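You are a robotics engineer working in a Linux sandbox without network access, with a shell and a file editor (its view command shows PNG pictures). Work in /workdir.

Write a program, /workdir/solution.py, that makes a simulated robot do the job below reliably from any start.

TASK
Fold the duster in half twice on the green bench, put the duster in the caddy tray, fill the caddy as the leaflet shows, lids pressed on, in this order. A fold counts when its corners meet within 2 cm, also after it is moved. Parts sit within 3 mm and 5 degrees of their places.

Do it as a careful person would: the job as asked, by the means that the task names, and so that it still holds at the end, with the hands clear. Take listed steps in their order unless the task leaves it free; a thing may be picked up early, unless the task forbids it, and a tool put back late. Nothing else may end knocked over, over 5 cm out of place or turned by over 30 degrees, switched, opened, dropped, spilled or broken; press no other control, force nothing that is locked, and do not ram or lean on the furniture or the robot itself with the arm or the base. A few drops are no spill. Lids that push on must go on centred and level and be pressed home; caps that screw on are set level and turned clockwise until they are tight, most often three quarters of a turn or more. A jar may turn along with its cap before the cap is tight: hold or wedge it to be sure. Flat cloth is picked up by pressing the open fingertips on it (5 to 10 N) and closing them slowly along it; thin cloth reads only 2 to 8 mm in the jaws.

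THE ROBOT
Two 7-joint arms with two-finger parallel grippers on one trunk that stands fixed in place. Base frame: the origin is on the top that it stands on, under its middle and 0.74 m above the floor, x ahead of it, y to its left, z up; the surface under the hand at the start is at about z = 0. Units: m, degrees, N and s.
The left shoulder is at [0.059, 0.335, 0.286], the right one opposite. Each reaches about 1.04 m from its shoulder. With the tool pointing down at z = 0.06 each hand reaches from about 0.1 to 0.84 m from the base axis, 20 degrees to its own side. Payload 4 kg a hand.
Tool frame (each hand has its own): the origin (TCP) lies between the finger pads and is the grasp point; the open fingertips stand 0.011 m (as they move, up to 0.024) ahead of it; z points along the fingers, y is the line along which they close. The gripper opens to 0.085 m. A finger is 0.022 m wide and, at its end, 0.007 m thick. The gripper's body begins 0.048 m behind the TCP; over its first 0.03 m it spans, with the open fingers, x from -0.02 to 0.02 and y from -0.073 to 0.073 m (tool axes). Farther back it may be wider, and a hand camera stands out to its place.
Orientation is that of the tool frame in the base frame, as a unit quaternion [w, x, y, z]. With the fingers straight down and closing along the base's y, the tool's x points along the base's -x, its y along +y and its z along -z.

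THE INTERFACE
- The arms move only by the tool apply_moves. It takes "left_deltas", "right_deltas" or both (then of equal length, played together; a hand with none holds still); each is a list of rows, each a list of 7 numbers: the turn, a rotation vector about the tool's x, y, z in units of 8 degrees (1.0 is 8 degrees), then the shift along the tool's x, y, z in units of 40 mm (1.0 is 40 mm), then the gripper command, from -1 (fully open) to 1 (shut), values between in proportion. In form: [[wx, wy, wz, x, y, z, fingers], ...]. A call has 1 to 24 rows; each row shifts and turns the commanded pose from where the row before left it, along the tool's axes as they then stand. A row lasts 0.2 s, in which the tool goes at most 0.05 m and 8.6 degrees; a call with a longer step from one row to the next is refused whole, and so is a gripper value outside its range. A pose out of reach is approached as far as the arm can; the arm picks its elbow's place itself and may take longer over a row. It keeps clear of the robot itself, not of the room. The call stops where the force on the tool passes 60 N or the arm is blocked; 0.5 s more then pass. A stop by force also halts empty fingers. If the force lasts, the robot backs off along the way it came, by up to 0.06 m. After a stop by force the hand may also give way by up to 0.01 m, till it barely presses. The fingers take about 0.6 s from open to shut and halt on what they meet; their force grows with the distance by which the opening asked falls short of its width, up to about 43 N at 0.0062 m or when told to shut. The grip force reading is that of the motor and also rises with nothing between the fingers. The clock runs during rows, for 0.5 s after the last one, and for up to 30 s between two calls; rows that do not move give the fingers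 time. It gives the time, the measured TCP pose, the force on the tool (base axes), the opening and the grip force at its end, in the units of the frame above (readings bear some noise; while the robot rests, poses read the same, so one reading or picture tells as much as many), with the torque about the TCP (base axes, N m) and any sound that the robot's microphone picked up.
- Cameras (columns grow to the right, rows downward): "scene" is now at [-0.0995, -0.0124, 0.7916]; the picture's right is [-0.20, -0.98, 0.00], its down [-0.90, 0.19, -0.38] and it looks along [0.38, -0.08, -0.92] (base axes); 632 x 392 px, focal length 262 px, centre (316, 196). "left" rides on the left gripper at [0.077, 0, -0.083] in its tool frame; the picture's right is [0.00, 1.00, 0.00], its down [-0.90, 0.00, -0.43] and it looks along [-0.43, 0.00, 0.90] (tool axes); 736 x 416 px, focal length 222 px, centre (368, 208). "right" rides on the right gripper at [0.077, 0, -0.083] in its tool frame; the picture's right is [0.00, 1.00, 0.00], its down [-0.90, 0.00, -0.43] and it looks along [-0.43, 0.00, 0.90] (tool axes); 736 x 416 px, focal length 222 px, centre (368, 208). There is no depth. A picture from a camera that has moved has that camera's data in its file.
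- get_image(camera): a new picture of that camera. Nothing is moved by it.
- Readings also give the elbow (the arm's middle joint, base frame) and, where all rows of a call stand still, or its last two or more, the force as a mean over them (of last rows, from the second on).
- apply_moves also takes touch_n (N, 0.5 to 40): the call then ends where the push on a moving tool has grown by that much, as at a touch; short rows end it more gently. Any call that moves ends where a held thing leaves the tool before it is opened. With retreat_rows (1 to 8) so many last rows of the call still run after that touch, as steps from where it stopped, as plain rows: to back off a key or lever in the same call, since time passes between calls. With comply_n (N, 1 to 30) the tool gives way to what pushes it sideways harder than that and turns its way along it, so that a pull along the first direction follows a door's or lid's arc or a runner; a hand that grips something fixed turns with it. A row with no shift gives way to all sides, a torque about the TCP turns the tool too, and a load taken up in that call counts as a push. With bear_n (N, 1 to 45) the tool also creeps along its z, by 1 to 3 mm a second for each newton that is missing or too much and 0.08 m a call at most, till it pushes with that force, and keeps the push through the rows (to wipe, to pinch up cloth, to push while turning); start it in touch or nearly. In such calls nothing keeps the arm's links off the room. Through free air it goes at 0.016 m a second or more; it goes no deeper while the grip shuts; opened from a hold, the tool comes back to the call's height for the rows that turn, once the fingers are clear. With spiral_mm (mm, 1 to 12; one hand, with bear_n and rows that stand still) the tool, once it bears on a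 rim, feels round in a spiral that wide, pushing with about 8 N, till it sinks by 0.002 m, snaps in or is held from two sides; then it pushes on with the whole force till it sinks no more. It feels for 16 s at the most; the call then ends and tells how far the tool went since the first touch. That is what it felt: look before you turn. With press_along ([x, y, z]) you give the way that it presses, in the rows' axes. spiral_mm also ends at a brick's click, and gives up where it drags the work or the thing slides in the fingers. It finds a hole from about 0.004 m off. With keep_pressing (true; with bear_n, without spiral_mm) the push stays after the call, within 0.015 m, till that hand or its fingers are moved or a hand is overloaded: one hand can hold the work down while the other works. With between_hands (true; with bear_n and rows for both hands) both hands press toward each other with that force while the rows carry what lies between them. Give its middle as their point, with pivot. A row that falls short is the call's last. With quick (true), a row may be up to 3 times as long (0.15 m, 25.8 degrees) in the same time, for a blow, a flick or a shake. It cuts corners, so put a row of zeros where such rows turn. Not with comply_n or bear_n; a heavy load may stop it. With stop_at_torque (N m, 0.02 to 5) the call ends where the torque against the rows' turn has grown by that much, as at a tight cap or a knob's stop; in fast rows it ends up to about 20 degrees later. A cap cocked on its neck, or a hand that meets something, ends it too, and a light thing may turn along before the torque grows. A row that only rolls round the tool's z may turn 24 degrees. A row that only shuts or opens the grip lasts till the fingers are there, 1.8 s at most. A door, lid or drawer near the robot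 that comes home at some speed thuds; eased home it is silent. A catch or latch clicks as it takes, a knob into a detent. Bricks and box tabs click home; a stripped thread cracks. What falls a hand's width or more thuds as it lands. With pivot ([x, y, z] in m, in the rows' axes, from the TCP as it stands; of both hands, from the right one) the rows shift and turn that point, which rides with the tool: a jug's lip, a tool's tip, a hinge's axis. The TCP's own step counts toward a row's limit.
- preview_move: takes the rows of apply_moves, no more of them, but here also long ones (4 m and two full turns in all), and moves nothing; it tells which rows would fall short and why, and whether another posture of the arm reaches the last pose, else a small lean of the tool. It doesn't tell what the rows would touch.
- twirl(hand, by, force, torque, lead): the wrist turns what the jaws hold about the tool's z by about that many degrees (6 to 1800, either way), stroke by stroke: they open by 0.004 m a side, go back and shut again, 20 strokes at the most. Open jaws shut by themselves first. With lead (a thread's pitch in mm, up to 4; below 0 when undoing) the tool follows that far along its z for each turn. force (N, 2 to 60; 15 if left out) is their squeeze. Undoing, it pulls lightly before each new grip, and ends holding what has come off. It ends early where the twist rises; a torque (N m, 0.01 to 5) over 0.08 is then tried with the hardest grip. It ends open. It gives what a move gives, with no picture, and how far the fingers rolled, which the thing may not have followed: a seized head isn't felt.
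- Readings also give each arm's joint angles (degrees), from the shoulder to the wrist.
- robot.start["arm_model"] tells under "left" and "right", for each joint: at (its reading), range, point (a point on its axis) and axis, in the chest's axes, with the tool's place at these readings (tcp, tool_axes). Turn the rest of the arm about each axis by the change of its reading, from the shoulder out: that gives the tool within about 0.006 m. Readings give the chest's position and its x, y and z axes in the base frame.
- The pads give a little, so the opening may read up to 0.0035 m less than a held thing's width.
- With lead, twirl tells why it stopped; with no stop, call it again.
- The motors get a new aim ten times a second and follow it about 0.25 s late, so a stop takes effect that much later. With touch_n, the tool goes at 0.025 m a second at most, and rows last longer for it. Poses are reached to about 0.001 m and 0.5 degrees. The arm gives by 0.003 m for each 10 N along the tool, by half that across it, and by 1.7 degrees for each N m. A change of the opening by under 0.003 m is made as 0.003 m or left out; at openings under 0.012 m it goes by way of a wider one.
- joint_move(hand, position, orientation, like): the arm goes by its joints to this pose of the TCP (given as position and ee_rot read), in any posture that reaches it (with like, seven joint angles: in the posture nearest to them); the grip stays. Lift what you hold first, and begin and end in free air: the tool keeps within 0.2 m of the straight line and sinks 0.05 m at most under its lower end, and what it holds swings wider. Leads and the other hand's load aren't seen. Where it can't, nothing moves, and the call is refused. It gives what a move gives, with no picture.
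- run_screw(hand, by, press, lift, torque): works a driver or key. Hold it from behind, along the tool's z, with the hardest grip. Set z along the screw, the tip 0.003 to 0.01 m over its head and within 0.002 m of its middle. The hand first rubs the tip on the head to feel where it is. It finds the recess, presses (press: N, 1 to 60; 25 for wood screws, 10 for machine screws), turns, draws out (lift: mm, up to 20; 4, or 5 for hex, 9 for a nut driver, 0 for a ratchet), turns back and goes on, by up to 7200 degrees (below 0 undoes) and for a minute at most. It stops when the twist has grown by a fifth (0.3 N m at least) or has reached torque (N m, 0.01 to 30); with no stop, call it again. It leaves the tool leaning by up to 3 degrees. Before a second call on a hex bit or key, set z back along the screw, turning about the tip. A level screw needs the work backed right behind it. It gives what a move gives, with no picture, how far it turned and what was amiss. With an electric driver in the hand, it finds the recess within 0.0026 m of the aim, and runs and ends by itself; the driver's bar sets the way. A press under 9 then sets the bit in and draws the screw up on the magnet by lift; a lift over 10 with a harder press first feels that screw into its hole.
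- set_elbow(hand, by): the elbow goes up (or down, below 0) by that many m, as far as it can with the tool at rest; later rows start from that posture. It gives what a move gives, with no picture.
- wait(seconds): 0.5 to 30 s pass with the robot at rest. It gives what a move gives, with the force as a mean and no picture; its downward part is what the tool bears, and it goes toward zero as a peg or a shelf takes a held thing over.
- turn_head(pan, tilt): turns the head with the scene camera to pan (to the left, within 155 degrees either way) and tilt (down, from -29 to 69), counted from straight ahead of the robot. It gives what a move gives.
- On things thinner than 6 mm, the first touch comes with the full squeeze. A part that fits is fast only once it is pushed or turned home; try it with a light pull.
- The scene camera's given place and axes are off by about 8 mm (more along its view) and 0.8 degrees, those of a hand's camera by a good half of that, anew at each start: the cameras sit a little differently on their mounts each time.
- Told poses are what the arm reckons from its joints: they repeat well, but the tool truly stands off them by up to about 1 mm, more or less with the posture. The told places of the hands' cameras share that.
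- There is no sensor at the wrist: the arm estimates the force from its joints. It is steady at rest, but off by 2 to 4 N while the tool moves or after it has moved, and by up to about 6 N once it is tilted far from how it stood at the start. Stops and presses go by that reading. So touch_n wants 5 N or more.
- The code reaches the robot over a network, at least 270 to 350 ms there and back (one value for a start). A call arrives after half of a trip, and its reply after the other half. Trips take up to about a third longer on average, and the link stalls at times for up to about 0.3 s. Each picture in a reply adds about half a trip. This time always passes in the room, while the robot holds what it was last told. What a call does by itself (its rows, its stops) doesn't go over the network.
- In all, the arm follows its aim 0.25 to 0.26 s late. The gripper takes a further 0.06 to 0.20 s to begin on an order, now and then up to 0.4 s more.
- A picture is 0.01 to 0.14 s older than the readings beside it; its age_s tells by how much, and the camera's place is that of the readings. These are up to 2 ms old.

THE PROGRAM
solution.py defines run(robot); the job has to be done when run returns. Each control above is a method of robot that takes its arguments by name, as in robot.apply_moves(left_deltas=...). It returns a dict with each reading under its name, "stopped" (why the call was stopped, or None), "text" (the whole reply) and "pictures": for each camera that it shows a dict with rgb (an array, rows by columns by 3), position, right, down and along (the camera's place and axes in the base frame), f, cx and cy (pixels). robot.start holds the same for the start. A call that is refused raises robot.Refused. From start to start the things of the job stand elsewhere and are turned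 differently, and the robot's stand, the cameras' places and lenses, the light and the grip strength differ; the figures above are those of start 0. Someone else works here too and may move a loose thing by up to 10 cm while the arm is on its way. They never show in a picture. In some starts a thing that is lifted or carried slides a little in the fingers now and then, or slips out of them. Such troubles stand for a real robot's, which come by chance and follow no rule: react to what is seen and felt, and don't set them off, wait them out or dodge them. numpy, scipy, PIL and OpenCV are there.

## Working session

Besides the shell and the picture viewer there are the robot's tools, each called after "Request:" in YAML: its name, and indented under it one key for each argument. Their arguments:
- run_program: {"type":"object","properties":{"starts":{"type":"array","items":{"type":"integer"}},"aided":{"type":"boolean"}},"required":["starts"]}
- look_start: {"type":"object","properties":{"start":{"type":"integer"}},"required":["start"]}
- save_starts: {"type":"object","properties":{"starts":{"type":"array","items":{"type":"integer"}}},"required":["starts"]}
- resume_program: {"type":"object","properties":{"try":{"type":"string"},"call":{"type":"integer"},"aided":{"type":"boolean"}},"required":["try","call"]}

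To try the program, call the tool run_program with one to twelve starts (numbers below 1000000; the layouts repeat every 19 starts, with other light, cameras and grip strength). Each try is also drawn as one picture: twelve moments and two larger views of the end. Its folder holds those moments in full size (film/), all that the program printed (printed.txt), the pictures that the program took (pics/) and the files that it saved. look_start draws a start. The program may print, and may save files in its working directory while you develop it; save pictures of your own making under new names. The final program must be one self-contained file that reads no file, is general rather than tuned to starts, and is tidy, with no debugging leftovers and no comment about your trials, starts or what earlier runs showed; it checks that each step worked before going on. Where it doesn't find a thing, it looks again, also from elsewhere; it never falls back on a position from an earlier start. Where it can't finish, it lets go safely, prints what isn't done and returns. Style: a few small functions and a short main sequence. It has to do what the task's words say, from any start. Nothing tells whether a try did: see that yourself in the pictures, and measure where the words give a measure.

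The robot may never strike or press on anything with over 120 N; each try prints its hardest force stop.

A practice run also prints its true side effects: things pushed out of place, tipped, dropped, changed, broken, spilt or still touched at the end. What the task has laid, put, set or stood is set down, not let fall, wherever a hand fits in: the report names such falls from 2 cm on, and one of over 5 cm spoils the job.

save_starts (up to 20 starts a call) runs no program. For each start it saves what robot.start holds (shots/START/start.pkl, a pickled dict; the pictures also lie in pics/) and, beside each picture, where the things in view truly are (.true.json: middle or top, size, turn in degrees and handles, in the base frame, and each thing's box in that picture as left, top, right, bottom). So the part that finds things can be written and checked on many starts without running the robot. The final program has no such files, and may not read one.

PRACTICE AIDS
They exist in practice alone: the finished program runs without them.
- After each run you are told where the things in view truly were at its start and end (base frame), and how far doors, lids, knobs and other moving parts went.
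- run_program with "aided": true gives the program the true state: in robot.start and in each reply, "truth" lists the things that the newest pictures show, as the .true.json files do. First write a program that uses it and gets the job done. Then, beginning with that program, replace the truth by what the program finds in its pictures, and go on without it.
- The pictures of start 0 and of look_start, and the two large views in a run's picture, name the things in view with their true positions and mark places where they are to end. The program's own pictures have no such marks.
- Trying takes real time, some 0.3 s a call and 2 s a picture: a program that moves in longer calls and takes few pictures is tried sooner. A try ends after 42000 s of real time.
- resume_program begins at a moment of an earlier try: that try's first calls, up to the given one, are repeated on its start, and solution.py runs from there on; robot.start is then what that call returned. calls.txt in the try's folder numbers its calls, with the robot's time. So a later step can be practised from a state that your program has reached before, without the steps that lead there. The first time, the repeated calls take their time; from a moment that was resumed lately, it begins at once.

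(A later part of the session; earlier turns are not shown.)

```bash
cd /workdir && cat dev/off.py dev/truth_tab.py | head -70; cat > /tmp/t1.py <<'E'
import sys,time; sys.path.insert(0,'/workdir/dev')
from off import *; from truth_tab import truth
import pickle
ns=load_src(); globals().update({k:v for k,v in ns.items() if k[:2]!='__'})
class S: pass
for s in range(19):
    r=S(); r.start=pickle.load(open(f'shots/{s}/start.pkl','rb')); rig=Rig(r); p=picture_of(rig,'scene',r.start['pictures']['scene'])
    d=[t for t in truth(s) if t['name']=='duster'][0]['centre']; t=time.time()
    try: V=TopView([p],(.42,0,0),.65); print(s,r.start['head pan, tilt'],np.round((V.middle-d)*1000)[:2],round(V.area*1e4),V.whole,round(time.time()-t,1))
    except Trouble as e: print(s,e)
E
python3 /tmp/t1.py
```

```text
# offline stand-in for the robot: kinematics only
import pickle,glob,sys,numpy as np
sys.path.insert(0,'/workdir/dev')
def load_src(*extra):
    src=''.join(open(f).read() for f in sorted(glob.glob('/workdir/src/*.py')))+open('/workdir/dev/devlib.py').read()+''.join(open(f).read() for f in extra)
    import types
    m=types.ModuleType('__main__'); ns=m.__dict__; exec(compile(src,'/tmp/all.py','exec'),ns); open('/tmp/all.py','w').write(src); return ns
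class Fake:
    class Refused(Exception): pass
    def __init__(s,ns,start):
        s.ns=ns; s.start=pickle.load(open(f'/workdir/shots/{start}/start.pkl','rb')); s.st=dict(s.start); s.t=0; s.n=0
        s.arms={h:ns['Arm'](s.start['arm_model'][h],s.start['chest position']) for h in ('left','right')}
        s.q={h:np.radians(s.start[h+'_joint angles']) for h in s.arms}; s.rig=None; s.verbose=True
    def reply(s):
        st=dict(s.st); st['stopped']=None; s.n+=1
        for h,a in s.arms.items():
            T=a.forward(s.q[h][None])[0][0]; x,y,z,w=s.ns['Rotation'].from_matrix(T[:3,:3]).as_quat()
            st[h+'_position']=T[:3,3].tolist(); st[h+'_ee_rot']=[w,x,y,z]; st[h+'_joint angles']=np.degrees(s.q[h]).round(1).tolist()
        st['time_s']=round(s.t,1); s.st=st; return st
    def apply_moves(s,left_deltas=None,right_deltas=None,**kw):
        R=s.ns['Rotation']; rows={h:r for h,r in (('left',left_deltas),('right',right_deltas)) if r}
        T={h:s.arms[h].forward(s.q[h][None])[0][0] for h in rows}; n=len(next(iter(rows.values()))); worst={h:[1,99,True] for h in rows}; stop=None
        for i in range(n):
            for h in rows:
                r=np.array(rows[h][i]); assert np.linalg.norm(r[:3])*8<=8.6 and np.linalg.norm(r[3:6])*.04<=.05,r
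                T[h]=T[h]@s.ns['pose'](r[3:6]*.04,R.from_rotvec(r[:3]*8,degrees=True).as_matrix())
                q,ok=s.arms[h].solve(T[h],s.q[h][None],12); s.q[h]=q[0]; worst[h][2]&=bool(ok[0]); s.st[h+'_grip_width']=(1-r[6])/2*.085
            s.t+=.2
            if s.rig:
                old=s.rig.state; s.rig.state=s.reply(); s.n-=1
                for h in rows:
                    worst[h][0]=min(worst[h][0],s.rig.clearance(h,s.q[h][None])[0]); worst[h][1]=min(worst[h][1],s.arms[h].slack(s.q[h]))
                s.rig.state=old
            if 'touch_n' in kw and min(t[2,3] for t in T.values())<.026: stop='as much as was asked'; break
        s.t+=.9
        for h,w in worst.items():
            if s.verbose and (w[0]<-.003 or w[1]<0 or not w[2]): print('   !! call',s.n+1,h,'clear',round(w[0],3),'slack',round(w[1],1),'reached',w[2],np.degrees(s.q[h]).round(),T[h][:3,3].round(3))
        r=s.reply(); r['stopped']=stop; return r
    def joint_move(s,hand,position,orientation,like):
        s.t+=np.abs(np.degrees(s.q[hand])-like).max()/22+.9; s.q[hand]=np.radians(like); return s.reply()
    def wait(s,seconds): s.t+=seconds; return s.reply()
    def turn_head(s,**k): return s.reply()
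import json,pickle,numpy as np
def truth(s):
    out=[];seen=set()
    for c in ['scene','left','right']:
        for t in json.load(open(f'shots/{s}/pics/000_{c}.true.json'))['things']:
            key=(t['name'],str(t.get('centre')))
            if key in seen: continue
            seen.add(key); out.append(t)
    return out
if __name__=='__main__':
  for nm in ['care caddy','caddy leaflet','duster','small oil bottle','small cleaner bottle','small cream bottle','polish tin','polish lid','shine brush','polish knob']:
    print(nm)
    for s in range(19):
        T=truth(s)
        c=[t for t in T if t['name']=='care caddy'][0]['centre']
        L=[t for t in T if t['name']==nm]
        if nm=='duster':
            t=L[0]; print(' ',s,t['centre'],'rel',np.round(np.array(t['centre'])-c,3)[:2],t['top_z'],t['lies_open'],t['own_corners'])
        else: print(' ',s,' | '.join(f"{t['centre']} y{t['yaw']:.0f} t{t['tilt']}" for t in L))
0 [-11.6, 67.4] [16. -1.] 224 True 0.3
1 [-13.9, 68.8] [-2.  6.] 183 True 0.2
2 [-14.9, 68.8] [39. -2.] 227 True 0.2
3 [-20.0, 68.8] [13.  9.] 207 True 0.2
4 [-17.0, 67.0] [  3. -17.] 186 True 0.2
5 [-21.8, 67.2] [27.  3.] 229 True 0.2
6 [-21.8, 65.2] [12.  9.] 209 True 0.2
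7 [-12.5, 66.9] [13. 13.] 223 True 0.2
8 [-19.0, 66.0] [11. 15.] 212 True 0.2
9 [-13.3, 68.8] [17.  2.] 209 True 0.2
10 [-7.9, 64.1] [18. 20.] 212 True 0.2
11 [-12.7, 66.5] [24.  3.] 231 True 0.2
12 [-18.1, 64.3] [-3. -8.] 174 True 0.2
13 [-9.9, 66.9] [-11.  -3.] 180 True 0.2
14 [-23.6, 68.8] [32. 14.] 239 True 0.2
15 [-21.3, 68.8] [48.  4.] 226 True 0.2
16 [-7.8, 65.1] [-7. -0.] 174 True 0.2
17 [-20.5, 68.8] [11.  3.] 223 True 0.2
18 [-20.8, 62.8] [ 9. -6.] 180 True 0.2
```

```bash
cd /workdir && for s in 0 1 2 4 5 13 14 15 16 17 18; do echo "== $s $(dev/lg.sh 028 $s 190 | awk '/L 2 /{on=1} on' | grep -m2 "^  pinched [0-9]* \[(" | awk '{print $3}' | tr '\n' ' ') $(dev/lg.sh 028 $s 190 | awk '/L 2 /{on=1} on' | grep -m1 "^    pinched" | awk '{print $2,$3}')"; dev/lg.sh 028 $s 190 | grep -m1 TRY; done
```

```text
== 0 [(0.0029,27)] [(0.0045,8)]  0.0045 0.0026
   TRY a hung [[1,-11,-10,0],[25,17,23,22],[36,32,29,30]] G14 laid [[132,123,134,135],[25,22,23,21],[8,1,2,8]] G14
== 1 [(0.0023,12)] [(0.0067,8)]  0.0067 0.0023
   TRY b hung [[6,-5,-4,1],[18,19,19,11],[36,31,26,27]] G14 laid [[131,123,133,136],[28,24,22,21],[6,1,1,2]] G13
== 2 [(0.0048,9)] [(0.0035,6)]  0.0035 0.0048
   TRY c hung [[16,-1,-2,14],[25,17,22,19],[42,30,29,30]] G23 laid [[129,122,134,137],[23,21,21,16],[6,1,1,5]] G16
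== 4 [(0.0061,12)] [(0.0068,8)]  0.0068 0.003
   TRY e hung [[4,-3,4,6],[22,15,23,17],[37,31,27,28]] G12 laid [[134,111,132,136],[22,24,25,19],[4,1,1,3]] G26
== 5 [(0.0056,9)] [(0.0052,5)]  0.0052 0.0052
   TRY b! hung [[13,-3,-5,3],[23,14,21,18],[37,30,28,31]] G20 laid [[133,123,134,134],[26,24,24,21],[6,1,1,4]] G13
== 13 [(0.0024,25)] [(0.0029,9)]  0.0029 0.0019
   TRY b> hung [[5,4,-75,5],[24,10,-154,-83],[37,31,1,4]] G198 laid [[132,129,91,188],[23,15,-156,-132],[2,1,1,2]] G183
== 14 [(0.0032,9)] [(0.0044,6)]  0.0044 0.0032
   TRY a hung [[6,-6,-7,5],[16,17,25,19],[35,32,30,30]] G16 laid [[134,120,132,135],[17,23,22,16],[6,1,1,4]] G16
== 15 [(0.0048,9)] [(0.0044,7)]  0.0044 0.0044
   TRY b hung [[7,-9,4,5],[24,15,27,21],[38,33,30,32]] G19 laid [[131,119,132,133],[27,25,26,24],[6,1,4,5]] G15
== 16 [(0.0025,26)] [(0.004,9)]  0.004 0.0021
   TRY c hung [[17,-4,-4,16],[19,16,13,2],[42,35,29,32]] G26 laid [[128,120,132,135],[25,28,28,8],[6,3,2,6]] G25
== 17 [(0.0053,13)] [(0.0053,8)]  0.0053 0.0053
   TRY d hung [[12,-7,4,11],[31,16,26,22],[39,33,29,29]] G25 laid [[128,123,132,135],[32,26,28,25],[6,1,3,6]] G13
== 18 [(0.0028,12)] [(0.0053,8)]  0.0053 0.0028
   TRY e hung [[15,-9,-7,15],[19,10,18,14],[36,41,27,28]] G28 laid [[133,97,134,136],[25,13,26,21],[3,1,1,3]] G40
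```

```bash
cd /workdir && for s in 0 1 2 3 4 5 6 7 8 9 10 11; do echo "== $s"; dev/lg.sh 027 $s 190 | awk '/L 2 /{on=1} on' | grep -E "^    pinched|VIEW|hung" | head -4 | sed -E 's/ \[\[.*//; s/t [0-9]+ //' | tr '\n' '|' | cut -c1-260; echo; done
```

```text
== 0
VIEW 99 L 2 [363,442] [298,147,292,151] bl [7,3,1,0] w 3 hem 6 open 0.52 GAP [5,3] z[3,3,1,1]|    pinched 0.0048 0.0035 118|    hung 0.0045 0.0035 122|VIEW 135 L 4 [314,351] [148,158,150,149] bl [3,5,6,2] w 1 hem 8 open 0.26 GAP 20|

== 1
VIEW 100 L 2 [361,441] [148,296,149,292] bl [2,6,4,1] w 2 hem 6 open 0.52 GAP [2,2] z[2,3,1,1]|    pinched 0.0043 0.0064 119|    hung 0.0041 0.0061 123|VIEW 136 L 4 [328,362] [145,152,148,151] bl [3,3,6,3] w 1 hem 7 open 0.26 GAP 29|

== 2
VIEW 96 L 2 [362,444] [302,149,290,149] bl [8,10,2,2] w 4 hem 9 open 0.51 GAP [6,5] z[2,3,2,1]|    pinched 0.0019 0.0029 115|    hung 0.0019 0.0029 119|VIEW 132 L None [298,352] open 0.3 3-108 1-166 1-117 0h2 2h2|

== 3
VIEW 100 L 2 [364,443] [298,146,294,151] bl [7,3,0,2] w 2 hem 7 open 0.52 GAP [5,3] z[3,3,1,1]|    pinched 0.0055 0.0044 119|    hung 0.0051 0.004 123|VIEW 136 L 4 [311,358] [147,154,150,153] bl [4,5,6,3] w 1 hem 8 open 0.27 GAP 18|

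== 4

== 5
VIEW 96 L 2 [363,443] [300,149,292,151] bl [7,10,2,2] w 3 hem 8 open 0.51 GAP [19,5] z[3,12,1,1]|    pinched 0.0036 0.0036 115|    hung 0.0036 0.0036 119|VIEW 132 L 4 [317,354] [148,154,148,152] bl [3,5,5,3] w 1 hem 7 open 0.26 GAP 36|

== 6
VIEW 97 L 2 [362,443] [150,300,151,295] bl [1,5,6,3] w 2 hem 7 open 0.52 GAP [5,4] z[3,4,3,1]|    pinched 0.0046 0.0032 116|    hung 0.0046 0.0032 120|VIEW 133 L 4 [326,356] [150,152,148,151] bl [4,2,4,3] w 2 hem 5 open 0.26 GAP 23|

== 7
VIEW 99 L 2 [362,443] [151,302,150,291] bl [2,8,7,1] w 3 hem 8 open 0.52 GAP [6,5] z[2,3,1,1]|    pinched 0.0037 0.0028 118|    hung 0.0037 0.0028 122|VIEW 135 L 4 [311,356] [150,157,148,150] bl [3,5,5,2] w 1 hem 7 open 0.26 GAP 17|

== 8
VIEW 94 L 2 [363,442] [297,147,297,149] bl [3,4,2,3] w 2 hem 8 open 0.52 GAP [9,8] z[9,3,2,1]|    pinched 0.0039 0.0051 113|    hung 0.0039 0.0048 117|VIEW 130 L 4 [312,361] [143,153,149,152] bl [2,3,5,3] w 1 hem 7 open 0.26 GAP 36|

== 9
VIEW 106 L 2 [364,440] [149,297,148,297] bl [1,4,5,3] w 2 hem 8 open 0.52 GAP [8,4] z[2,3,1,1]|    pinched 0.004 0.0032 125|    hung 0.004 0.0032 129|VIEW 142 L 4 [323,359] [151,150,150,152] bl [5,3,4,5] w 2 hem 7 open 0.26 GAP 53|

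== 10
VIEW 97 L 2 [361,442] [298,148,290,149] bl [8,5,1,0] w 3 hem 7 open 0.51 GAP [6,9] z[10,3,1,1]|    pinched 0.0044 0.0032 116|    hung 0.0044 0.0032 120|VIEW 133 L 4 [322,354] [151,154,149,147] bl [7,4,5,4] w 2 hem 8 open 0.27 GAP 19|

== 11
VIEW 102 L 2 [364,441] [149,298,148,295] bl [2,4,6,2] w 2 hem 5 open 0.52 GAP [4,5] z[3,3,1,2]|    pinched 0.0035 0.0031 121|    hung 0.0035 0.0031 125|VIEW 138 L 4 [312,358] [142,157,150,153] bl [3,2,8,2] w 2 hem 9 open 0.26 GAP 26|
```

```bash
cd /workdir && cp src/85_cloth.py dev/old_85_v7.py && cat > src/85_cloth.py <<'E'


# ---------------------------------------------------------------- handling the duster

TRAY = np.array([0, 0.079, 0.018])    # the middle of the tray's floor on the caddy


def beside(rig, x, y):
    """A place on the bench: x ahead of the robot, y to the left of the caddy's middle."""
    return np.array([x, rig.room.board[1, 3] + y, 0])


def over_tray(rig, points):
    return (np.abs(apply(inv(rig.room.caddy), points) - TRAY)[..., :2] < 0.099).all()


def stand_back(rig, y):
    rig.travel("right", pose(apply(rig.room.board, (-0.04, y, 0.2)), downward(-120)))


def stand_aside(rig):
    rig.travel("left", pose(beside(rig, 0.42, 0.5) + 0.25 * Z, downward(250, 25)))


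def overview(rig, middle):
    """Look at the whole duster from two places above it."""
    stand_back(rig, min(0.05, middle[1] - rig.room.board[1, 3] - 0.33))
    rig.jaws({"left": FULL_OPEN})
    for _ in range(3):
        spots = [level(middle, 0.25) + (-0.025, y, 0) for y in (-0.06, 0.06)]
        pictures = []
        for spot in sorted(spots, key=lambda spot: norm(spot - rig.tool("left")[:3, 3])):
            rig.travel("left", pose(np.maximum(spot, (0.3, -1, 0)), downward(200, -15)))
            pictures.append(look(rig, "left"))
        view = TopView(pictures, middle)
        if over_tray(rig, view.middle):
            view = TopView(pictures, middle, height=0.022)
        if view.whole:
            return view
        middle = view.middle
    raise Trouble("the duster is partly hidden")


def holding(rig, holds, square=False):
    """Poses for a series of holds. The hands keep their slants, so they do not twist the cloth that they grip."""
    stances, shortfall = rig.stances(holds, square)
    if shortfall > 0.015:
        raise NoRoom("the hands have no room there")
    return stances


def upright(rig, tips, yaws, square=False):
    """The poses that put the fingertips of the left hand, or of both, on these points from above."""
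    return holding(rig, [{hand: (tip, yaw, 0, 0) for hand, tip, yaw in zip(HANDS, tips, yaws)}], square)[0]


def abreast(middle, height, line, tilt=0):
    """A hold for both hands at the ends of a line from the right one to the left one. Close together, both cameras stand outside.

    A tilt moves the wrists to the right of that line."""
    left, right = level(middle, height) + np.outer([0.5, -0.5], line)
    if norm(line) > 0.135:
        return {"left": (left, bearing(line) + 180, 3, -tilt), "right": (right, bearing(line) + 180, -3, -tilt)}
    return {"left": (left, bearing(line) + 180, 6, -tilt), "right": (right, bearing(line), 6, tilt)}


def tips_of(rig, hands=HANDS):
    return np.array([apply(rig.tool(h), Z * fingertip(0)) for h in hands])


def carry(rig, stances, speed=0.1):
    """Move through these poses, and make sure that the cloth is still held."""
    rig.glide({h: [s[h] for s in stances] for h in stances[0]}, speed)
    if min(rig.width(h) for h in stances[0]) < 0.0008:
        raise Trouble("the duster is not in the fingers")


def come_down(rig, view, grips, onward, opening):
    """Bring the fingertips down on the cloth, unless it has moved since it was seen."""
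    low = {h: shifted(f, Z * (0.005 + 0.011 * abs(f[2, 0]))) for h, f in grips.items()}
    rig.jaws(dict.fromkeys(grips, min(opening, 0.025)))
    apart = {h: 0.03 * unit(level(f[:3, 3] - np.mean(list(grips.values()), axis=0)[:3, 3])) for h, f in grips.items()}
    rig.line_up({h: [shifted(low[h], 0.05 * Z + apart[h]), low[h], *(s[h] for s in onward)] for h in grips})
    hand = min(grips)
    close = TopView([look(rig, hand)], apply(grips[hand], Z * fingertip(0)), 0.04)
    agreement = np.mean((view.at(view.mask, close.points(np.argwhere(close.seen))) > 0.5) == close.mask[close.seen])
    log('  agree', round(agreement, 2))
    if agreement < 0.75:
        raise Trouble("the duster has moved")
    rig.jaws(dict.fromkeys(grips, opening))
    rig.glide({h: [low[h] @ pose(Z * (fingertip(0) - fingertip(opening)))] for h in grips}, 0.08)


def shut_on(rig, hands, force, goals=None):
    """Press the fingertips on the cloth and close them slowly along it; the hands may meanwhile move to given poses."""
    start, count = rig.command(hands[0]), round(rig.opening[hands[0]] / 0.0045)
    rows = {h: np.c_[np.zeros((count + 4, 6)), np.r_[np.full(3, start), np.linspace(start, 1, count), 1]] for h in hands}
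    for hand in goals or ():
        move = inv(rig.tool(hand)) @ goals[hand]
        rows[hand][4:-1, :6] = np.r_[Rotation.from_matrix(move[:3, :3]).as_rotvec(degrees=True) / 8, move[:3, 3] / 0.04] / (count - 1)
    rig.opening.update(dict.fromkeys(hands, 0))
    with suppress(Slipped):    # layers that shift between the closing fingers
        rig.play(rows, bear_n=force)
    rig.play(dict.fromkeys(hands, [[0] * 6 + [1]]))
    log('  shut', rig.robot.n, [(rig.width(h), round(angle_between(rig.tool(h)[:3, 2], -Z))) for h in hands])
    if min(rig.width(h) for h in hands) < 0.0008:
        raise Trouble("the fingers closed on nothing")


def pinch(rig, view, grips, onward):
    """Bring the open fingertips down to the cloth and take hold of it."""
    come_down(rig, view, grips, onward, 0.045)
    shut_on(rig, list(grips), 8)
    cnote(rig, 'pinched', grips)


def release(rig, stances, opening=0.016):
    """Open the fingers a little and move them off the cloth through these poses."""
    rig.jaws(dict.fromkeys(stances[0], opening), 3)
    try:
        rig.glide({h: [s[h] for s in stances] for h in stances[0]}, 0.05)
    except Slipped:    # cloth that still leant on a finger
        rig.glide({h: [s[h] for s in stances[-2:]] for h in stances[0]}, 0.05)


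def stepped(stance, *steps):
    return [{hand: shifted(frame, step) for hand, frame in stance.items()} for step in steps]


def drag_along(rig, view, spot, goal):
    """Press the shut fingertips on the cloth and draw it along the bench."""
    yaw = (bearing(spot - view.middle) - 35) % 180 + 125
    start, end = (upright(rig, [level(p, 0.001)], [yaw]) for p in (spot, goal))
    come_down(rig, view, start, [end], 0)
    rig.play({"left": [[0] * 6 + [1]] * 6}, bear_n=8)
    rig.glide({"left": [end["left"]]}, 0.09, bear_n=8)
    cnote(rig, 'slid', ['left'])
    rig.glide({"left": [shifted(rig.tool("left"), 0.07 * Z)]}, 0.08)
    return level(goal) + 0.13 * unit(level(view.middle - goal))


def draw_out(rig, view):
    """Draw the duster along by a corner, away from where it is tucked under, which rolls that out. A heap is drawn away from the robot."""
    moves, folds, heaped = [], view.folds(), view.area < 0.35 * SIDE ** 2
    for goal in (beside(rig, *place) for place in ((0.65, 0.35), (0.65, 0.56), (0.28, 0.56), (0.26, 0.35), (0.28, 0.23), (0.42, 0.23))):
        furthest = view.corner_towards(unit(level(goal - view.middle)))
        for corner, worth in [(c, 1 + 0.6 * c.hemmed) for c in view.corners] + [(furthest, 0.3)]:
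            way = level(goal - corner.point)
            outward = np.interp(angle_between(way, corner.point - view.middle), [50 + 30 * heaped, 90], [1, 0])
            gain = 50 + np.maximum(-folds @ unit(way), 0).sum() + 300 * heaped * unit(way)[0]
            moves.append((worth * outward * gain * min(norm(way), 0.24), corner, goal))
    for _, corner, goal in sorted(moves, key=lambda move: -move[0]):
        spot = corner.point + 0.014 * unit(corner.sides.sum(axis=0))
        if ground(rig, spot[None])[0] == 0:
            with suppress(NoRoom):
                log('  drag', mm(corner.point[:2] - beside(rig, 0, 0)[:2]), mm(goal[:2] - beside(rig, 0, 0)[:2]))
                return drag_along(rig, view, spot, goal)
    raise NoRoom("the duster is out of reach")


def fetch(rig, view):
    """Take the duster wherever there is most room for the fingers, and bring it to the open bench."""
    spots = view.points(np.argwhere(grown(view.mask, -12))[::50])
    spots[:, 2] = ground(rig, spots) + 0.04
    spot = spots[np.argmax(rig.gaps(spots[:, None] * [1, 1, 0] + 0.05 * Z, 0) - 0.05 * norm(level(view.middle) - spots))]
    above, *moves = holding(rig, [{"left": (tip, 200, 0, 0)} for tip in (
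        spot, level(spot, 0.25), beside(rig, 0.4, 0.4) + 0.25 * Z, beside(rig, 0.42, 0.54) + 0.015 * Z)])
    rig.jaws({"left": 0.04})
    rig.travel("left", above["left"], *(move["left"] for move in moves))
    rig.glide({"left": [shifted(above["left"], -0.055 * Z)]}, 0.02, touch_n=6)
    shut_on(rig, ["left"], 8)
    carry(rig, moves)
    release(rig, stepped(moves[-1], 0.06 * Z), 0.025)
    return beside(rig, 0.41, 0.47)


def neighbours(view, hems):
    """Pairs of corners, for the left and the right hand, that seem to end one edge and show so many hems; the handiest first."""
    pairs = []
    for left, right in itertools.permutations(view.corners, 2):
        line, shown = left.point - right.point, sum((left.hemmed, right.hemmed))
        (a, a_in), (b, b_in) = left.sides_by(-line), right.sides_by(line)
        if (0.13 < norm(line) < 0.31 and -10 < bearing(line) < 150 and max(angle_between([a, -b], -line)) < 40 and a_in @ b_in > 0
                and shown >= hems):
            tucked = np.abs(view.folds() @ unit(line)).sum() - np.maximum(view.folds() @ unit(a_in + b_in), 0).sum()
            pairs.append((abs(bearing(line) - 90) / 50 + tucked / 150 - 0.2 * a_in[0] - shown - 3 * norm(line), left, right))
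    return [pair[1:] for pair in sorted(pairs, key=lambda pair: pair[0])]


def stretch(rig, held, widest):
    """Part the hands until the cloth between them is taut; gives a span that is just short of that."""
    if not rig.glide({h: [frame] for h, frame in held(widest).items()}, 0.02, touch_n=7):
        return widest
    span = norm(np.subtract(*tips_of(rig))) - 0.008
    carry(rig, [held(span)])
    return span


def spread(rig, view, left, right):
    """Hang the duster up by two corners and lay it out flat. A pinch leaves a crease, so it is made well inside the edge."""
    line, flap = left.point - right.point, 0.045
    sides = np.array([left.sides_by(-line), right.sides_by(line)])
    tips = np.array([level(left.point), level(right.point)]) + 0.02 * sides[:, 0] + flap * sides[:, 1]
    yaws = [bearing(line) + (bearing(side) - bearing(line) + 90) % 180 + 90 for side in sides[:, 0]]
    way = heading(5) * np.sign(np.cross(line, sides[:, 1].sum(axis=0))[2])
    start, length, first = beside(rig, 0.475, 0.455) - 0.17 * way, SIDE - flap - 0.015, max(norm(tips[0] - tips[1]), 0.15)

    def held(span, gone=0, height=length + 0.05):
        return holding(rig, [abreast(start + gone * way, height, span * heading(95))])[0]

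    def down(span):
        path = ((0.005, length + 0.01), (0.04, length - 0.015), (0.08, length - 0.045), (0.27, 0.035), (0.315, 0.012))
        return [held(span, *point) for point in path]

    up = [upright(rig, tips + 0.04 * Z, yaws), *holding(rig, [abreast((tips.mean(axis=0) + start) / 2, 0.19, first * unit(unit(line) + Y))]), held(first)]
    pinch(rig, view, upright(rig, tips, yaws, square=True), [*up, held(0.244), *down(0.244)])
    carry(rig, up, 0.12)
    span = stretch(rig, held, 0.244) if first < 0.235 else 0.244
    cnote(rig, f'hung {first:.3f} {span:.3f} {way[0]:.0f}', HANDS)
    carry(rig, down(span))
    release(rig, stepped(down(span)[-1], 0.05 * Z), 0.025)
    return start + 0.195 * way


def loosen(rig, view, hems):
    """Get the duster to lie more open than it does."""
    for pair in neighbours(view, hems):
        with suppress(NoRoom):
            return spread(rig, view, *pair)
        log('  no room')
    return draw_out(rig, view)


def halving(rig, tips, end, angle):
    """Poses that grip the cloth at both ends of a line across its middle, lift it, lay it down on its side, and leave it.

    It lands at a slant and is dragged to its end, so that its layers stay taut."""
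    middle, line, back = tips.mean(axis=0), tips[0] - tips[1], heading(angle + 90)
    start, trail = end + 0.19 * back, ((0.19, 0.165, 17), (0.18, 0.142, 17), (0.125, 0.12, 17), (0.095, 0.096, 25), (0.04, 0.04, 35), (0, 0.013, 35))
    grips, *moves = holding(rig, [abreast(middle, 0, line), abreast(middle, 0.05, line), abreast((middle + start) / 2, 0.17, line, 8),
                                  abreast(start, 0.17, norm(line) * unit(unit(line) + heading(angle)), 17),
                                  *(abreast(end + left * back, height, norm(line) * heading(angle), tilt) for left, height, tilt in trail)], square=True)
    log('  leans', [round(np.degrees(np.arcsin(f[:3, 2] @ unit(line)))) for f in grips.values()])
    return grips, moves[:4], moves[4:], stepped(moves[-1], -0.022 * back, 0.02 * Z - 0.022 * back, 0.06 * Z)


def lay(rig, up, down, off):
    carry(rig, up)
    cnote(rig, 'hung', HANDS)
    carry(rig, down, 0.08)
    cnote(rig, 'laid', HANDS)
    release(rig, off)


def fold_once(rig, view, ends):
    """Fold the duster in half: pick it up by both ends of its middle line, and lay it down on its side."""
    end = np.minimum(beside(rig, 0.405, 0.4), (1, 0.255, 0))
    grips, up, down, off = halving(rig, ends + np.outer([-0.02, 0.02], unit(ends[0] - ends[1])), end, 45)
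    pinch(rig, view, grips, up + down + off)
    lay(rig, up, down, off)
    return end + 0.06 * heading(120)


def fold_again(rig, view):
    """Fold the doubled duster across. Lifting its crease raises both layers into a ridge for the other hand."""
    ends = (view.quad + np.roll(view.quad, -1, axis=0))[np.argsort(view.size)[2:]] / 2
    ends, end = ends[np.argsort(ends @ view.folds().sum(axis=0))], beside(rig, 0.365, 0.31)
    grips, up, down, off = halving(rig, ends + np.outer([-0.025, 0.012], unit(ends[0] - ends[1])), end, 88)
    come_down(rig, view, grips, up + down + off, 0.045)
    rig.glide({"left": [shifted(rig.tool("left"), 0.04 * Z)]}, 0.08)
    shut_on(rig, ["right"], 8)
    rig.jaws({"left": 0.04})
    for hand, height in (("right", 0.03), ("right", 0.003), ("left", 0.005)):
        rig.glide({hand: [shifted(grips[hand], height * Z)]}, 0.05)
    shut_on(rig, ["left"], 5)
    cnote(rig, 'pinched', HANDS)
    if rig.width("left") < 0.0031 or rig.width("right") < 0.0022:
        raise Trouble("the fingers hold only one layer of the duster")
    lay(rig, up, down, off)
    return end + 0.06 * heading(170)


def stow(rig, view):
    """Draw the folded duster into the tray by the corner at which all its layers are joined."""
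    corner = view.quad[np.argmax(view.quad @ view.folds().sum(axis=0))]
    way = unit(level(corner - view.middle))

    def held(point, height, angle, tilt):
        return {"right": (level(point, height), angle + 270, 0, -tilt)}

    path = (-0.095, 0.18, 0.09, -70, 20), (-0.07, 0.085, 0.09, -65, 25), (0.01, 0.038, 0.06, -40, 28), (0.055, 0.021, 0.031, -44, 25)
    grip, shut, *moves = holding(rig, [held(corner - 0.009 * way, 0, bearing(way), 5), held(corner - 0.027 * way, 0.005, bearing(way), 15),
                                       held(corner, 0.03, bearing(way), 15),
                                       *(held(apply(rig.room.caddy, (x, y, 0)), *rest) for x, y, *rest in path)], square=True)
    off = stepped(moves[-1], 0.008 * heading(-45), 0.012 * heading(-45) + 0.02 * Z, 0.06 * Z)
    stand_aside(rig)
    come_down(rig, view, grip, moves + off, 0.042)
    shut_on(rig, ["right"], 5, shut)
    carry(rig, moves[:3], 0.08)
    carry(rig, moves[3:], 0.07)
    cnote(rig, 'laid', ["right"], 'right')
    release(rig, off)
    return apply(rig.room.caddy, TRAY)


def put_down(rig):
    """Lower whatever the fingers still hold, and let go of it."""
    with suppress(Trouble):
        if hands := [h for h in HANDS if rig.opening[h] == 0 and rig.width(h) > 0.0008]:
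            if (drop := tips_of(rig, hands)[:, 2].min() - 0.012) > 0.003:
                rig.glide({h: [shifted(rig.tool(h), -drop * Z)] for h in hands}, 0.025, touch_n=6)
    for hand in HANDS:
        let_go(rig, hand)


def advance(rig, view, hems):
    """Take the next step with the duster, going by how it lies. Gives where it should be afterwards."""
    if ground(rig, view.middle[None])[0] == 0:
        with suppress(NoRoom):
            if view.layers == 4:
                return stow(rig, view)
            if view.layers == 2:
                return fold_again(rig, view)
            if (ends := view.middle_line()) is not None:
                return fold_once(rig, view, ends)
        with suppress(NoRoom):
            return loosen(rig, view, hems)
    return fetch(rig, view)


def spot_duster(rig):
    """Roughly where the duster is, by the head's camera."""
    for pan in (None, 25, -25, 60, -60):
        if pan:
            rig.state = rig.robot.turn_head(pan=pan, tilt=66)
        with suppress(Trouble):
            return TopView([look(rig, "scene")], beside(rig, 0.42, 0.1), 0.65).middle
    raise Trouble("the duster is not in view")


def do_duster(rig, middle):
    """Spread the duster, fold it twice and put it in the tray; what is seen to have gone wrong is done again."""
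    for attempt in range(30):
        try:
            middle, view = None, overview(rig, spot_duster(rig) if middle is None else middle)
            vnote(rig, view)
            if view.layers == 4 and over_tray(rig, view.quad):
                return
            middle = view.middle
            middle = advance(rig, view, hems=1 if attempt % 4 == 3 else 2)
        except Trouble as trouble:
            log('TROUBLE', trouble)
            print(f"duster: {trouble}; trying again")
            put_down(rig)
    raise Trouble("the duster is not folded and in the tray")
E
python3 - <<'E'
import sys; sys.path.insert(0,'dev')
from ed import sub
s=open('src/80_cloth_see.py').read()
s+='''
    def middle_line(self):
        """The ends of the line for the first fold, if one half of the duster lies flat; else None."""
        halves = [(self.quad[edge], unit(self.quad[other] - self.quad[edge])) for edge, other in (([2, 3], [1, 0]), ([1, 0], [2, 3]))]
        for edge, sides in sorted(halves, key=lambda half: np.abs(half[1] @ unit(half[0][1] - half[0][0])).max()):
            if self.flat_from(edge, sides):
                return edge + SIDE / 2 * sides
        return None

    @cached_property
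    def layers(self):
        """2 or 4 if the duster lies neatly folded once or twice; else None."""
        if self.waviness < 0.012 and self.hem_depth() < 0.02:
            for layers, sizes in ((2, (1, 1, 2, 2)), (4, (1, 1, 1, 1))):
                if np.abs(np.sort(self.size) - np.multiply(sizes, SIDE / 2) - 0.003).max() < 0.02:
                    return layers
        return None
'''
open('src/80_cloth_see.py','w').write(s)
E
cat > src/90_main.py <<'E'


# ---------------------------------------------------------------- the job

def spot_caddy(rig):
    """Roughly where the caddy is, by the head's camera."""
    for pan in (None, -20, 20, -55, 55):
        if pan:
            rig.state = rig.robot.turn_head(pan=pan, tilt=66)
        with suppress(Trouble):
            return search_station([look(rig, "scene")], (0.42, -0.1, 0), 0.3, 0.012)
    raise Trouble("the caddy is not in view")


def take_bearings(rig, hand, doubt):
    """Look at the caddy from several sides, to learn where it is and how the hand's camera sits. Gives the pictures."""
    for lower in (0, 0.015, -0.02):
        pictures, tools = zip(*[(view(rig, hand, np.subtract(place, (0, 0, lower, 0, 0))), rig.tool(hand)) for place in SURVEY[hand]])
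        with suppress(Trouble):
            if doubt > 0.01:
                rig.room.caddy = search_station(pictures, rig.room.caddy[:3, 3], 0.04, 0.004)
            calibrate(rig, hand, pictures, tools, doubt)
            return pictures
    raise Trouble(f"the caddy is not clearly seen by the {hand} hand")


def look_round(rig):
    """Find the caddy, the leaflet and the parts. Gives where the duster is."""
    caddy = spot_caddy(rig)
    rig.room, rig.parts = Room(caddy, caddy), leaflet_parts()
    duster = spot_duster(rig)
    rig.glide({h: [pose(level(rig.tool(h)[:3, 3], 0.24), downward())] for h in HANDS})
    rig.travel("left", pose(beside(rig, 0.4, 0.5) + 0.2 * Z, downward(0, -15)))
    pictures = take_bearings(rig, "right", 0.02)
    find_leaflet(rig.room, pictures)
    survey(rig, rig.parts, pictures)
    stand_back(rig, -0.3)
    take_bearings(rig, "left", 0.0005)
    rig.travel("left", pose(level(duster, 0.25) - 0.06 * Y, downward(200, -15)))
    return duster


def fill_caddy(rig):
    """Put every part in its place, in the leaflet's order."""
    stand_aside(rig)
    survey(rig, rig.parts)
    for part in rig.parts:
        fit_part(rig, part)
    pictures = [view(rig, HAND, place) for place in SURVEY[HAND]]
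    track_caddy(rig, pictures)
    for part in rig.parts[2:]:
        frame, quality = refine(part, rig.room.caddy @ part.home, pictures, (0.002,) * 3 + (0.05,) * 3)
        note(rig, 'final ' + part.name, part, frame, quality, rig.room.caddy @ part.home)


def run(robot):
    robot = Spy(robot)  #dev
    rig, left_to_do = Rig(robot), "fold the duster and put it in the tray, fill the caddy"
    try:
        do_duster(rig, look_round(rig))
        left_to_do = "fill the caddy"
        fill_caddy(rig)
        print("The duster lies folded in the tray and the caddy is filled.")
    except Trouble as trouble:
        log('END', trouble)
        put_down(rig)
        print(f"Not done: {left_to_do} ({trouble}).")
    except Exception: import traceback; log('CRASH', traceback.format_exc())  #dev
E
python3 - <<'E'
s=open('/workdir/dev/cloth_notes.py').read()
s=s[:s.index('def prepare')]
s=s.replace("def vnote(rig,view,layers):\n    C,t=tc(rig); s=''","def vnote(rig,view):\n    C,t=tc(rig); s=''; layers=view.layers")
s=s.replace("log('   ',tag,rig.robot.n,mm(","log('   ',tag,rig.robot.n,[rig.width(h) for h in hands],mm(")
open('/workdir/dev/notes.py','w').write(s)
s=open('/workdir/dev/t_dry.py').read()
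s=s.replace('cloth_notes.py','notes.py').replace("    ns['P'].update(eval(os.environ.get('P','{}')))\n","").replace('max(rig.state[h+\'_grip_width\'],.002)','max(rig.state[h+\'_grip_width\'],.004)')
s=s.replace("for ins,col in ((0,(1.15,.92,.25)),(.002,(.85,.27,.2)),(.007,(1.15,.92,.25))):\n            R=Q+unit(m-Q)*ins;","for ins,col in ((0,(1.15,.92,.25)),(.002,(.85,.27,.2)),(.007,(1.15,.92,.25))):\n            R=Q+unit(m-Q)*ins+(ins>.005)*S.get('closed',0*X)*.008;")
s=s.replace("288,.144,45)))","288,.144,45),closed=heading(-45)))").replace(".144,.144,88)))",".144,.144,88),closed=1.4*heading(-47)))")
s=s.replace("S.update(poly=rect(c[0],.079,.144,.144,0)))","S.update(poly=rect(c[0],.079,.144,.144,0)+.02*Z))")
open('/workdir/dev/t_dry.py','w').write(s)
E
cat dev/why.py | head -30; dev/dry.sh "0 1 2" "6 7 10"
```

```text
def why(rig,hand,frames):
    arm=rig.arms[hand]
    for k,f in enumerate(frames):
        q=arm.postures(f)
        if not len(q): log('  frame',k,'no IK'); continue
        centres,radii=rig.body(hand,q); other=HANDS[hand=='left']
        o,orad=rig.body(other,rig.joints(other)[None])
        room=(rig.room.distance(centres)-radii); 
        D=norm(centres[:,:,None]-o[0][None,None])-radii[None,:,None]-orad[None,None]
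        i=np.argmax(np.minimum(rig.clearance(hand,q),arm.slack(q)/300))
        a,b=np.unravel_index(D[i].argmin(),D[i].shape)
        log('  frame',k,f[:3,3],'n',len(q),'clear',rig.clearance(hand,q)[i],'slack',arm.slack(q)[i],'room',room[i].min(),int(room[i].argmin()),'other',D[i].min(),int(a),int(b),centres[i,a],o[0,b],np.degrees(q[i]).round())
_travel=Rig.travel
def _tr(self,hand,*frames,**k):
    try: return _travel(self,hand,*frames,**k)
    except Trouble:
        why(self,hand,frames); raise
Rig.travel=_tr
def why_trace(rig,h,rows,alone):
    arm=rig.arms[h]; q=arm.postures(rows[0])
    if not len(q): return log('  ',h,'no IK at start')
    alive=np.ones(len(q),bool)
    for k,f in enumerate(rows):
        m,reached=arm.solve(f,q,6); cl=rig.clearance(h,m,alone); sl=arm.slack(m); jump=np.abs(m-q).max(1)
        ok=alive&reached&(cl>-.002)&(sl>0)&(jump<.45)
        if not ok.any():
            i=np.flatnonzero(alive)[np.argmax(np.minimum(cl,sl/300)[alive])]; c,r=rig.body(h,m[i][None]); room=rig.room.distance(c[0])-r
            return log('  ',h,'dies at row',k,'of',len(rows),f[:3,3],'alive',alive.sum(),'reached',reached[i],'clear',cl[i],'room',room.min(),int(room.argmin()),'slack',sl[i],'jump',jump[i],np.degrees(m[i]).round())
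        alive,q=ok,m
    log('  ',h,'ok',alive.sum())
start 0 [ 0.415 -0.107  0.   ]
[    1]   shut 33 [(0.004, 8), (0.004, 11)]
[    2]   leans [-3, 6]
[    2]   shut 52 [(0.004, 3), (0.004, 6)]
[    3]   leans [13, 18]
[    3]   shut 73 [(0.004, 18)]
[    3]   shut 79 [(0.004, 13)]
[    3]   shut 96 [(0.004, 15)]
   stow 28 s, cpu 0.2
start 1 [ 0.365 -0.157  0.   ]
[    1]   shut 33 [(0.004, 9), (0.004, 11)]
[    2]   leans [-3, 3]
[    2]   shut 52 [(0.004, 3), (0.004, 3)]
[    3]   leans [8, 11]
[    3]   shut 74 [(0.004, 11)]
[    3]   shut 80 [(0.004, 8)]
[    3]   shut 97 [(0.004, 15)]
   stow 28 s, cpu 0.2
start 2 [ 0.415 -0.207  0.   ]
[    1]   shut 34 [(0.004, 8), (0.004, 10)]
[    2]   leans [-3, 3]
[    2]   shut 53 [(0.004, 3), (0.004, 3)]
[    2]   leans [6, 9]
[    3]   shut 72 [(0.004, 9)]
[    3]   shut 78 [(0.004, 6)]
[    3]   shut 95 [(0.004, 15)]
   stow 28 s, cpu 0.2
start 6 [ 0.415 -0.207  0.   ]
[    1]   shut 39 [(0.004, 8), (0.004, 11)]
[    2]   leans [-3, 3]
[    2]   shut 58 [(0.004, 3), (0.004, 3)]
[    3]   leans [6, 10]
[    3]   shut 77 [(0.004, 10)]
[    3]   shut 83 [(0.004, 6)]
[    3]   shut 100 [(0.004, 15)]
   stow 28 s, cpu 0.2
start 7 [ 0.415 -0.107  0.   ]
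[    1]   shut 31 [(0.004, 9), (0.004, 11)]
[    2]   leans [-3, 6]
[    2]   shut 50 [(0.004, 3), (0.004, 6)]
[    3]   leans [14, 18]
[    3]   shut 71 [(0.004, 18)]
[    3]   shut 77 [(0.004, 14)]
[    3]   shut 94 [(0.004, 15)]
   stow 28 s, cpu 0.2
start 10 [ 0.415 -0.107  0.   ]
[    1]   shut 30 [(0.004, 8), (0.004, 10)]
[    2]   leans [-3, 7]
[    2]   shut 49 [(0.004, 3), (0.004, 7)]
[    2]   leans [13, 17]
[    3]   shut 70 [(0.004, 17)]
[    3]   shut 76 [(0.004, 13)]
[    3]   shut 93 [(0.004, 15)]
   stow 28 s, cpu 0.2
```

```bash
cd /workdir && cat > dev/t_lean.py <<'E'
import os,sys,time; sys.path.insert(0,'/workdir/dev')
from off import *; from truth_tab import truth
ns=load_src('/workdir/dev/notes.py'); globals().update({k:v for k,v in ns.items() if k[:2]!='__'}); ns['log']=lambda *a:None
def setup(s):
    f=Fake(ns,s); T=truth(s); c=level([t for t in T if t['name']=='care caddy'][0]['centre']); L=[t for t in T if t['name']=='caddy leaflet'][0]['centre'][1]-c[1]
    rig=Rig(f); rig.room=Room(pose(c),pose(c),(L-.225,L+.225)); return rig,c
def f2(rig,c,e1,e2):
    a=e1[2]; m=np.array([e1[0],e1[1],0])+.06*heading(a+90); u=heading(a+90)
    tips=np.array([m+(.074-.025)*u,m-(.074-.012)*u]); return halving(rig,tips,np.array([e2[0],e2[1],0]),e2[2]),u
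def leans(r): return [round(np.degrees(np.arcsin(f[:3,2]@r[1]))) for f in r[0][0].values()]
if __name__=='__main__':
  for s in (0,1,2):
    rig,c=setup(s); e1=(.405,min(c[1]+.4,.255),45); r=f2(rig,c,e1,(.365,c[1]+.31,88)); print(s,c,leans(r))
    S=[r[0][0]]+r[0][1]+r[0][2]; shut=hand_balls(0.02)[hand_balls(0.02)[:, 2] < -0.015]
    B=[]
    for h in HANDS:
        tools=np.array([x[h] for x in S]); J=rig.arms[h].elbow_up(tools); ce,ra=arm_balls(J,tools,shut); B+=[ce,ra]
        print('  ',h,'span',mm(norm(J[:,2]-J[:,0])),'room',mm((rig.room.distance(ce)-ra).min(1)),(rig.room.distance(ce)-ra).argmin(1))
    print('   gap',mm(ball_gap(*B)))
E
python3 dev/t_lean.py
```

```text
0 [ 0.415 -0.107  0.   ] [13, 18]
   left span [331,341,338,309,321,315,347,395,479,517] room [29,79,159,190,185,162,140,111,47,20] [21 21 14 21 21 21 21 21 21 21]
   right span [665,669,649,538,471,467,486,517,579,609] room [28,78,107,87,87,85,103,91,44,20] [21 30  5  6  6  6  6 26 27 26]
   gap [30,30,30,30,30,30,30,30,30,30]
1 [ 0.365 -0.157  0.   ] [9, 12]
   left span [310,321,329,315,336,330,360,407,490,527] room [30,80,134,153,156,153,117,72,28,21] [21 21 12 28 11 11 10  8  6 21]
   right span [662,667,635,522,462,458,478,511,576,606] room [29,79,96,87,91,92,108,85,48,21] [21 21 10  6 23  6  6  6 26 26]
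   gap [30,30,30,30,30,30,30,30,30,30]
2 [ 0.415 -0.207  0.   ] [6, 10]
   left span [310,321,335,331,357,352,380,425,505,541] room [30,80,171,115,134,141,141,112,48,21] [21 21 14 28 28 28 21 21 21 21]
   right span [615,621,592,484,428,423,444,479,546,578] room [30,80,105,102,84,94,122,96,48,21] [21 21  5  6 23 23  6 26 26 26]
   gap [30,30,30,30,30,30,30,30,30,30]
```

```bash
cd /workdir && cat > /tmp/t2.py <<'E'
import sys; sys.path.insert(0,'/workdir/dev')
from t_lean import *
for s in (0,7,3,1,2):
    rig,c=setup(s); print(s,c,np.round(rig.room.leaflet,2))
    for e1 in ((.405,min(c[1]+.4,.255),45),(.425,min(c[1]+.4,.245),45)):
      row=[]
      for x in (.365,.385,.405,.425):
        for a in (88,):
            try: row.append(leans(f2(rig,c,e1,(x,c[1]+.31,a))))
            except NoRoom: row.append('-')
      print('  ',np.round(e1,3),row)
E
python3 /tmp/t2.py
```

```text
0 [ 0.415 -0.107  0.   ] [-0.18  0.27]
   [ 0.405  0.255 45.   ] [[13, 18], [9, 12], [9, 12], [9, 12]]
   [ 0.425  0.245 45.   ] [[13, 18], [7, 11], [4, 10], [4, 12]]
7 [ 0.415 -0.107  0.   ] [-0.2   0.25]
   [ 0.405  0.255 45.   ] [[14, 18], [9, 12], [9, 12], [9, 12]]
   [ 0.425  0.245 45.   ] [[14, 18], [8, 11], [4, 10], [4, 12]]
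3 [ 0.365 -0.157  0.   ] [-0.2   0.26]
   [ 0.405  0.243 45.   ] [[9, 12], [9, 12], [8, 21], '-']
   [ 0.425  0.243 45.   ] [[7, 10], [4, 7], [4, 21], '-']
1 [ 0.365 -0.157  0.   ] [-0.33  0.12]
   [ 0.405  0.243 45.   ] [[9, 12], [9, 12], [8, 11], [8, 11]]
   [ 0.425  0.243 45.   ] [[7, 11], [4, 11], [4, 11], [4, 11]]
2 [ 0.415 -0.207  0.   ] [-0.26  0.19]
   [ 0.405  0.193 45.   ] [[6, 10], [6, 10], [6, 10], [6, 10]]
   [ 0.425  0.193 45.   ] [[3, 6], [3, 6], [3, 6], [3, 6]]
```

```bash
cd /workdir && python3 - <<'E'
import sys; sys.path.insert(0,'dev')
from ed import sub
sub('85_cloth',"np.minimum(beside(rig, 0.405, 0.4), (1, 0.255, 0))","np.minimum(beside(rig, 0.425, 0.4), (1, 0.243, 0))",
"    ends, end = ends[np.argsort(ends @ view.folds().sum(axis=0))], beside(rig, 0.365, 0.31)\n",
"    ends, end = ends[np.argsort(ends @ view.folds().sum(axis=0))], beside(rig, (rig.room.board[0, 3] + 0.39) / 2, 0.31)\n")
sub('dev/t_dry.py',"rect(.363,min(.4,.255-cy)+.042","rect(.383,min(.4,.243-cy)+.042","rect(.305,.315,","rect((c[0]+.39)/2-.06,.315,")
E
sed -i 's/|spread|pinched|/|spread|pinched|shut|stow|/' dev/dry.sh; dev/dry.sh "0 1 2 3 4 5 6 7 8 9" "10 11 12 13 14 15 16 17 18" | sed -E 's/\[ *[0-9]+\] +//' | tr '\n' ' ' | sed 's/start/\nstart/g'
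```

```text
start 0 [ 0.415 -0.107  0.   ] leans [-6, 6] leans [3, 8] 
start 1 [ 0.365 -0.157  0.   ] leans [-1, 3] leans [4, 10] 
start 2 [ 0.415 -0.207  0.   ] leans [-3, 3] leans [2, 6] 
start 3 [ 0.365 -0.157  0.   ] leans [-1, 3] leans [4, 7] 
start 4 [ 0.415 -0.157  0.   ] leans [-3, 3] leans [4, 7] 
start 5 [ 0.415 -0.207  0.   ] leans [-3, 3] leans [2, 6] 
start 6 [ 0.415 -0.207  0.   ] leans [-3, 3] leans [3, 6] 
start 7 [ 0.415 -0.107  0.   ] leans [-3, 6] leans [3, 8] 
start 8 [ 0.415 -0.207  0.   ] leans [-3, 3] leans [2, 6] 
start 9 [ 0.365 -0.157  0.   ] leans [-1, 3] leans [4, 7] 
start 10 [ 0.415 -0.107  0.   ] leans [-3, 7] leans [3, 10] 
start 11 [ 0.365 -0.157  0.   ] leans [-1, 3] leans [4, 7] 
start 12 [ 0.415 -0.207  0.   ] leans [-3, 3] leans [2, 6] 
start 13 [ 0.415 -0.107  0.   ] leans [-3, 7] leans [4, 10] 
start 14 [ 0.415 -0.207  0.   ] leans [-3, 3] leans [2, 6] 
start 15 [ 0.415 -0.207  0.   ] leans [-3, 3] leans [2, 6] 
start 16 [ 0.415 -0.107  0.   ] leans [-3, 6] leans [4, 8] 
start 17 [ 0.365 -0.157  0.   ] leans [-1, 3] leans [4, 7] 
start 18 [ 0.415 -0.157  0.   ] leans [-3, 3] leans [4, 10] 
```

```bash
cd /workdir && cat > dev/tidy.py <<'E'
import glob,re
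out=[]
for f in sorted(glob.glob('/workdir/src/*.py')):
    for l in open(f).read().split('\n')[:-1]:
        if re.match(r'\s*(log|note|cnote|vnote|xnote)\(',l) or l.endswith('#dev'): continue
        out.append(l)
s='\n'.join(out)+'\n'
s=re.sub(r'\n{4,}','\n\n\n',s); s=re.sub(r'\n+(# -{20,})',r'\n\n\n\1',s)
compile(s,'solution.py','exec'); open('/workdir/solution.py','w').write(s); print(len(s.split('\n')),'lines')
E
python3 dev/tidy.py; dev/build.sh dev/notes.py; python3 -c "print([38+k for k in (0,1,3,6,7,8,9,10,11,13,16,18)])"
```

```text
[38, 39, 41, 44, 45, 46, 47, 48, 49, 51, 54, 56]
Traceback (most recent call last):
  File "/workdir/dev/tidy.py", line 9, in <module>
    compile(s,'solution.py','exec'); open('/workdir/solution.py','w').write(s); print(len(s.split('\n')),'lines')
    ~~~~~~~^^^^^^^^^^^^^^^^^^^^^^^^
  File "solution.py", line 1216
    rig.glide({HAND: [shifted(top, 0.03 * Z)]}, 0.05)
       ^
IndentationError: unexpected indent
```

```bash
cd /workdir && for f in src/*.py; do tail -c1 $f | xxd -p | tr '\n' ' '; done; grep -n "log(" src/*.py | grep -v "^\S*\s*log(" ; grep -n -B2 -A6 "lid press" src/70_fill.py | cat -A | cut -c1-100 | head -12
```

```text
src/40_see.py:47:        logs = np.log(cv2.GaussianBlur(self.rgb, (0, 0), 0.7) + 0.04)
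src/90_main.py:68:    except Exception: import traceback; log('CRASH', traceback.format_exc())  #dev
93-    for force in (20, 30, 38, 45):$
94-        rig.play({HAND: [[0] * 6 + [1]] * 8}, bear_n=force)$
95:        log('  lid press', force, ((rig.tool(HAND) - top)[:3, 3] * 1000).round(1), rig.force(HAND
96-        if "snap" in rig.heard:$
97-            break$
98-    rig.glide({HAND: [shifted(top, 0.03 * Z)]}, 0.05)$
99-    if "snap" not in rig.heard:$
100-        raise Trouble(f"the {part.name} has not snapped on")$
101-$
--$
135-$
136-def fit_part(rig, part):$bash: xxd: command not found
bash: xxd: command not found
bash: xxd: command not found
bash: xxd: command not found
bash: xxd: command not found
bash: xxd: command not found
bash: xxd: command not found
bash: xxd: command not found
bash: xxd: command not found
bash: xxd: command not found
bash: xxd: command not found
bash: xxd: command not found
```

```bash
cd /workdir && sed -i "s/^compile(s,/open('\/tmp\/tidy.py','w').write(s); compile(s,/; s/open(f).read().split('\\\\n')\[:-1\]/open(f).read().splitlines()/" dev/tidy.py && python3 dev/tidy.py 2>&1 | tail -3; sed -n 1205,1218p /tmp/tidy.py
```

```text
    rig.glide({HAND: [shifted(top, 0.03 * Z)]}, 0.05)
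       ^
IndentationError: unexpected indent
        rig.play({HAND: [[0] * 6 + [1]] * 8}, bear_n=force)
        if "snap" in rig.heard:
            break
    rig.glide({HAND: [shifted(top, 0.03 * Z)]}, 0.05)
    if "snap" not in rig.heard:
        raise Trouble(f"the {part.name} has not snapped on")


def move_part(rig, part):
    """Make one move with a part: into its place, or into a better pose for that."""
    move, way = plan_move(rig, part)
        'pitch', [round(angle_between((f @ move.grip)[:3, 2], -Z)) for f in (part.frame, move.goal)], 'swings', len(way[1]))
    rig.jaws({HAND: move.opening})
    rig.go(HAND, way)
```

```bash
cd /workdir && python3 - <<'E'
import sys; sys.path.insert(0,'dev')
from ed import sub
sub('70_fill',"Z)),\n        'pitch'","Z)), 'pitch'")
E
python3 dev/tidy.py && dev/build.sh dev/notes.py && tail -3 solution.py | cut -c1-80
```

```text
1815 lines
def note(rig,tag,part,frame,q,ref):
    m=part.middle(frame); T=truth_of(rig,part,m)
    log(' ',tag,rig.robot.n,'q',round(q,2),'d',((m-part.middle(ref))*1000).round
```

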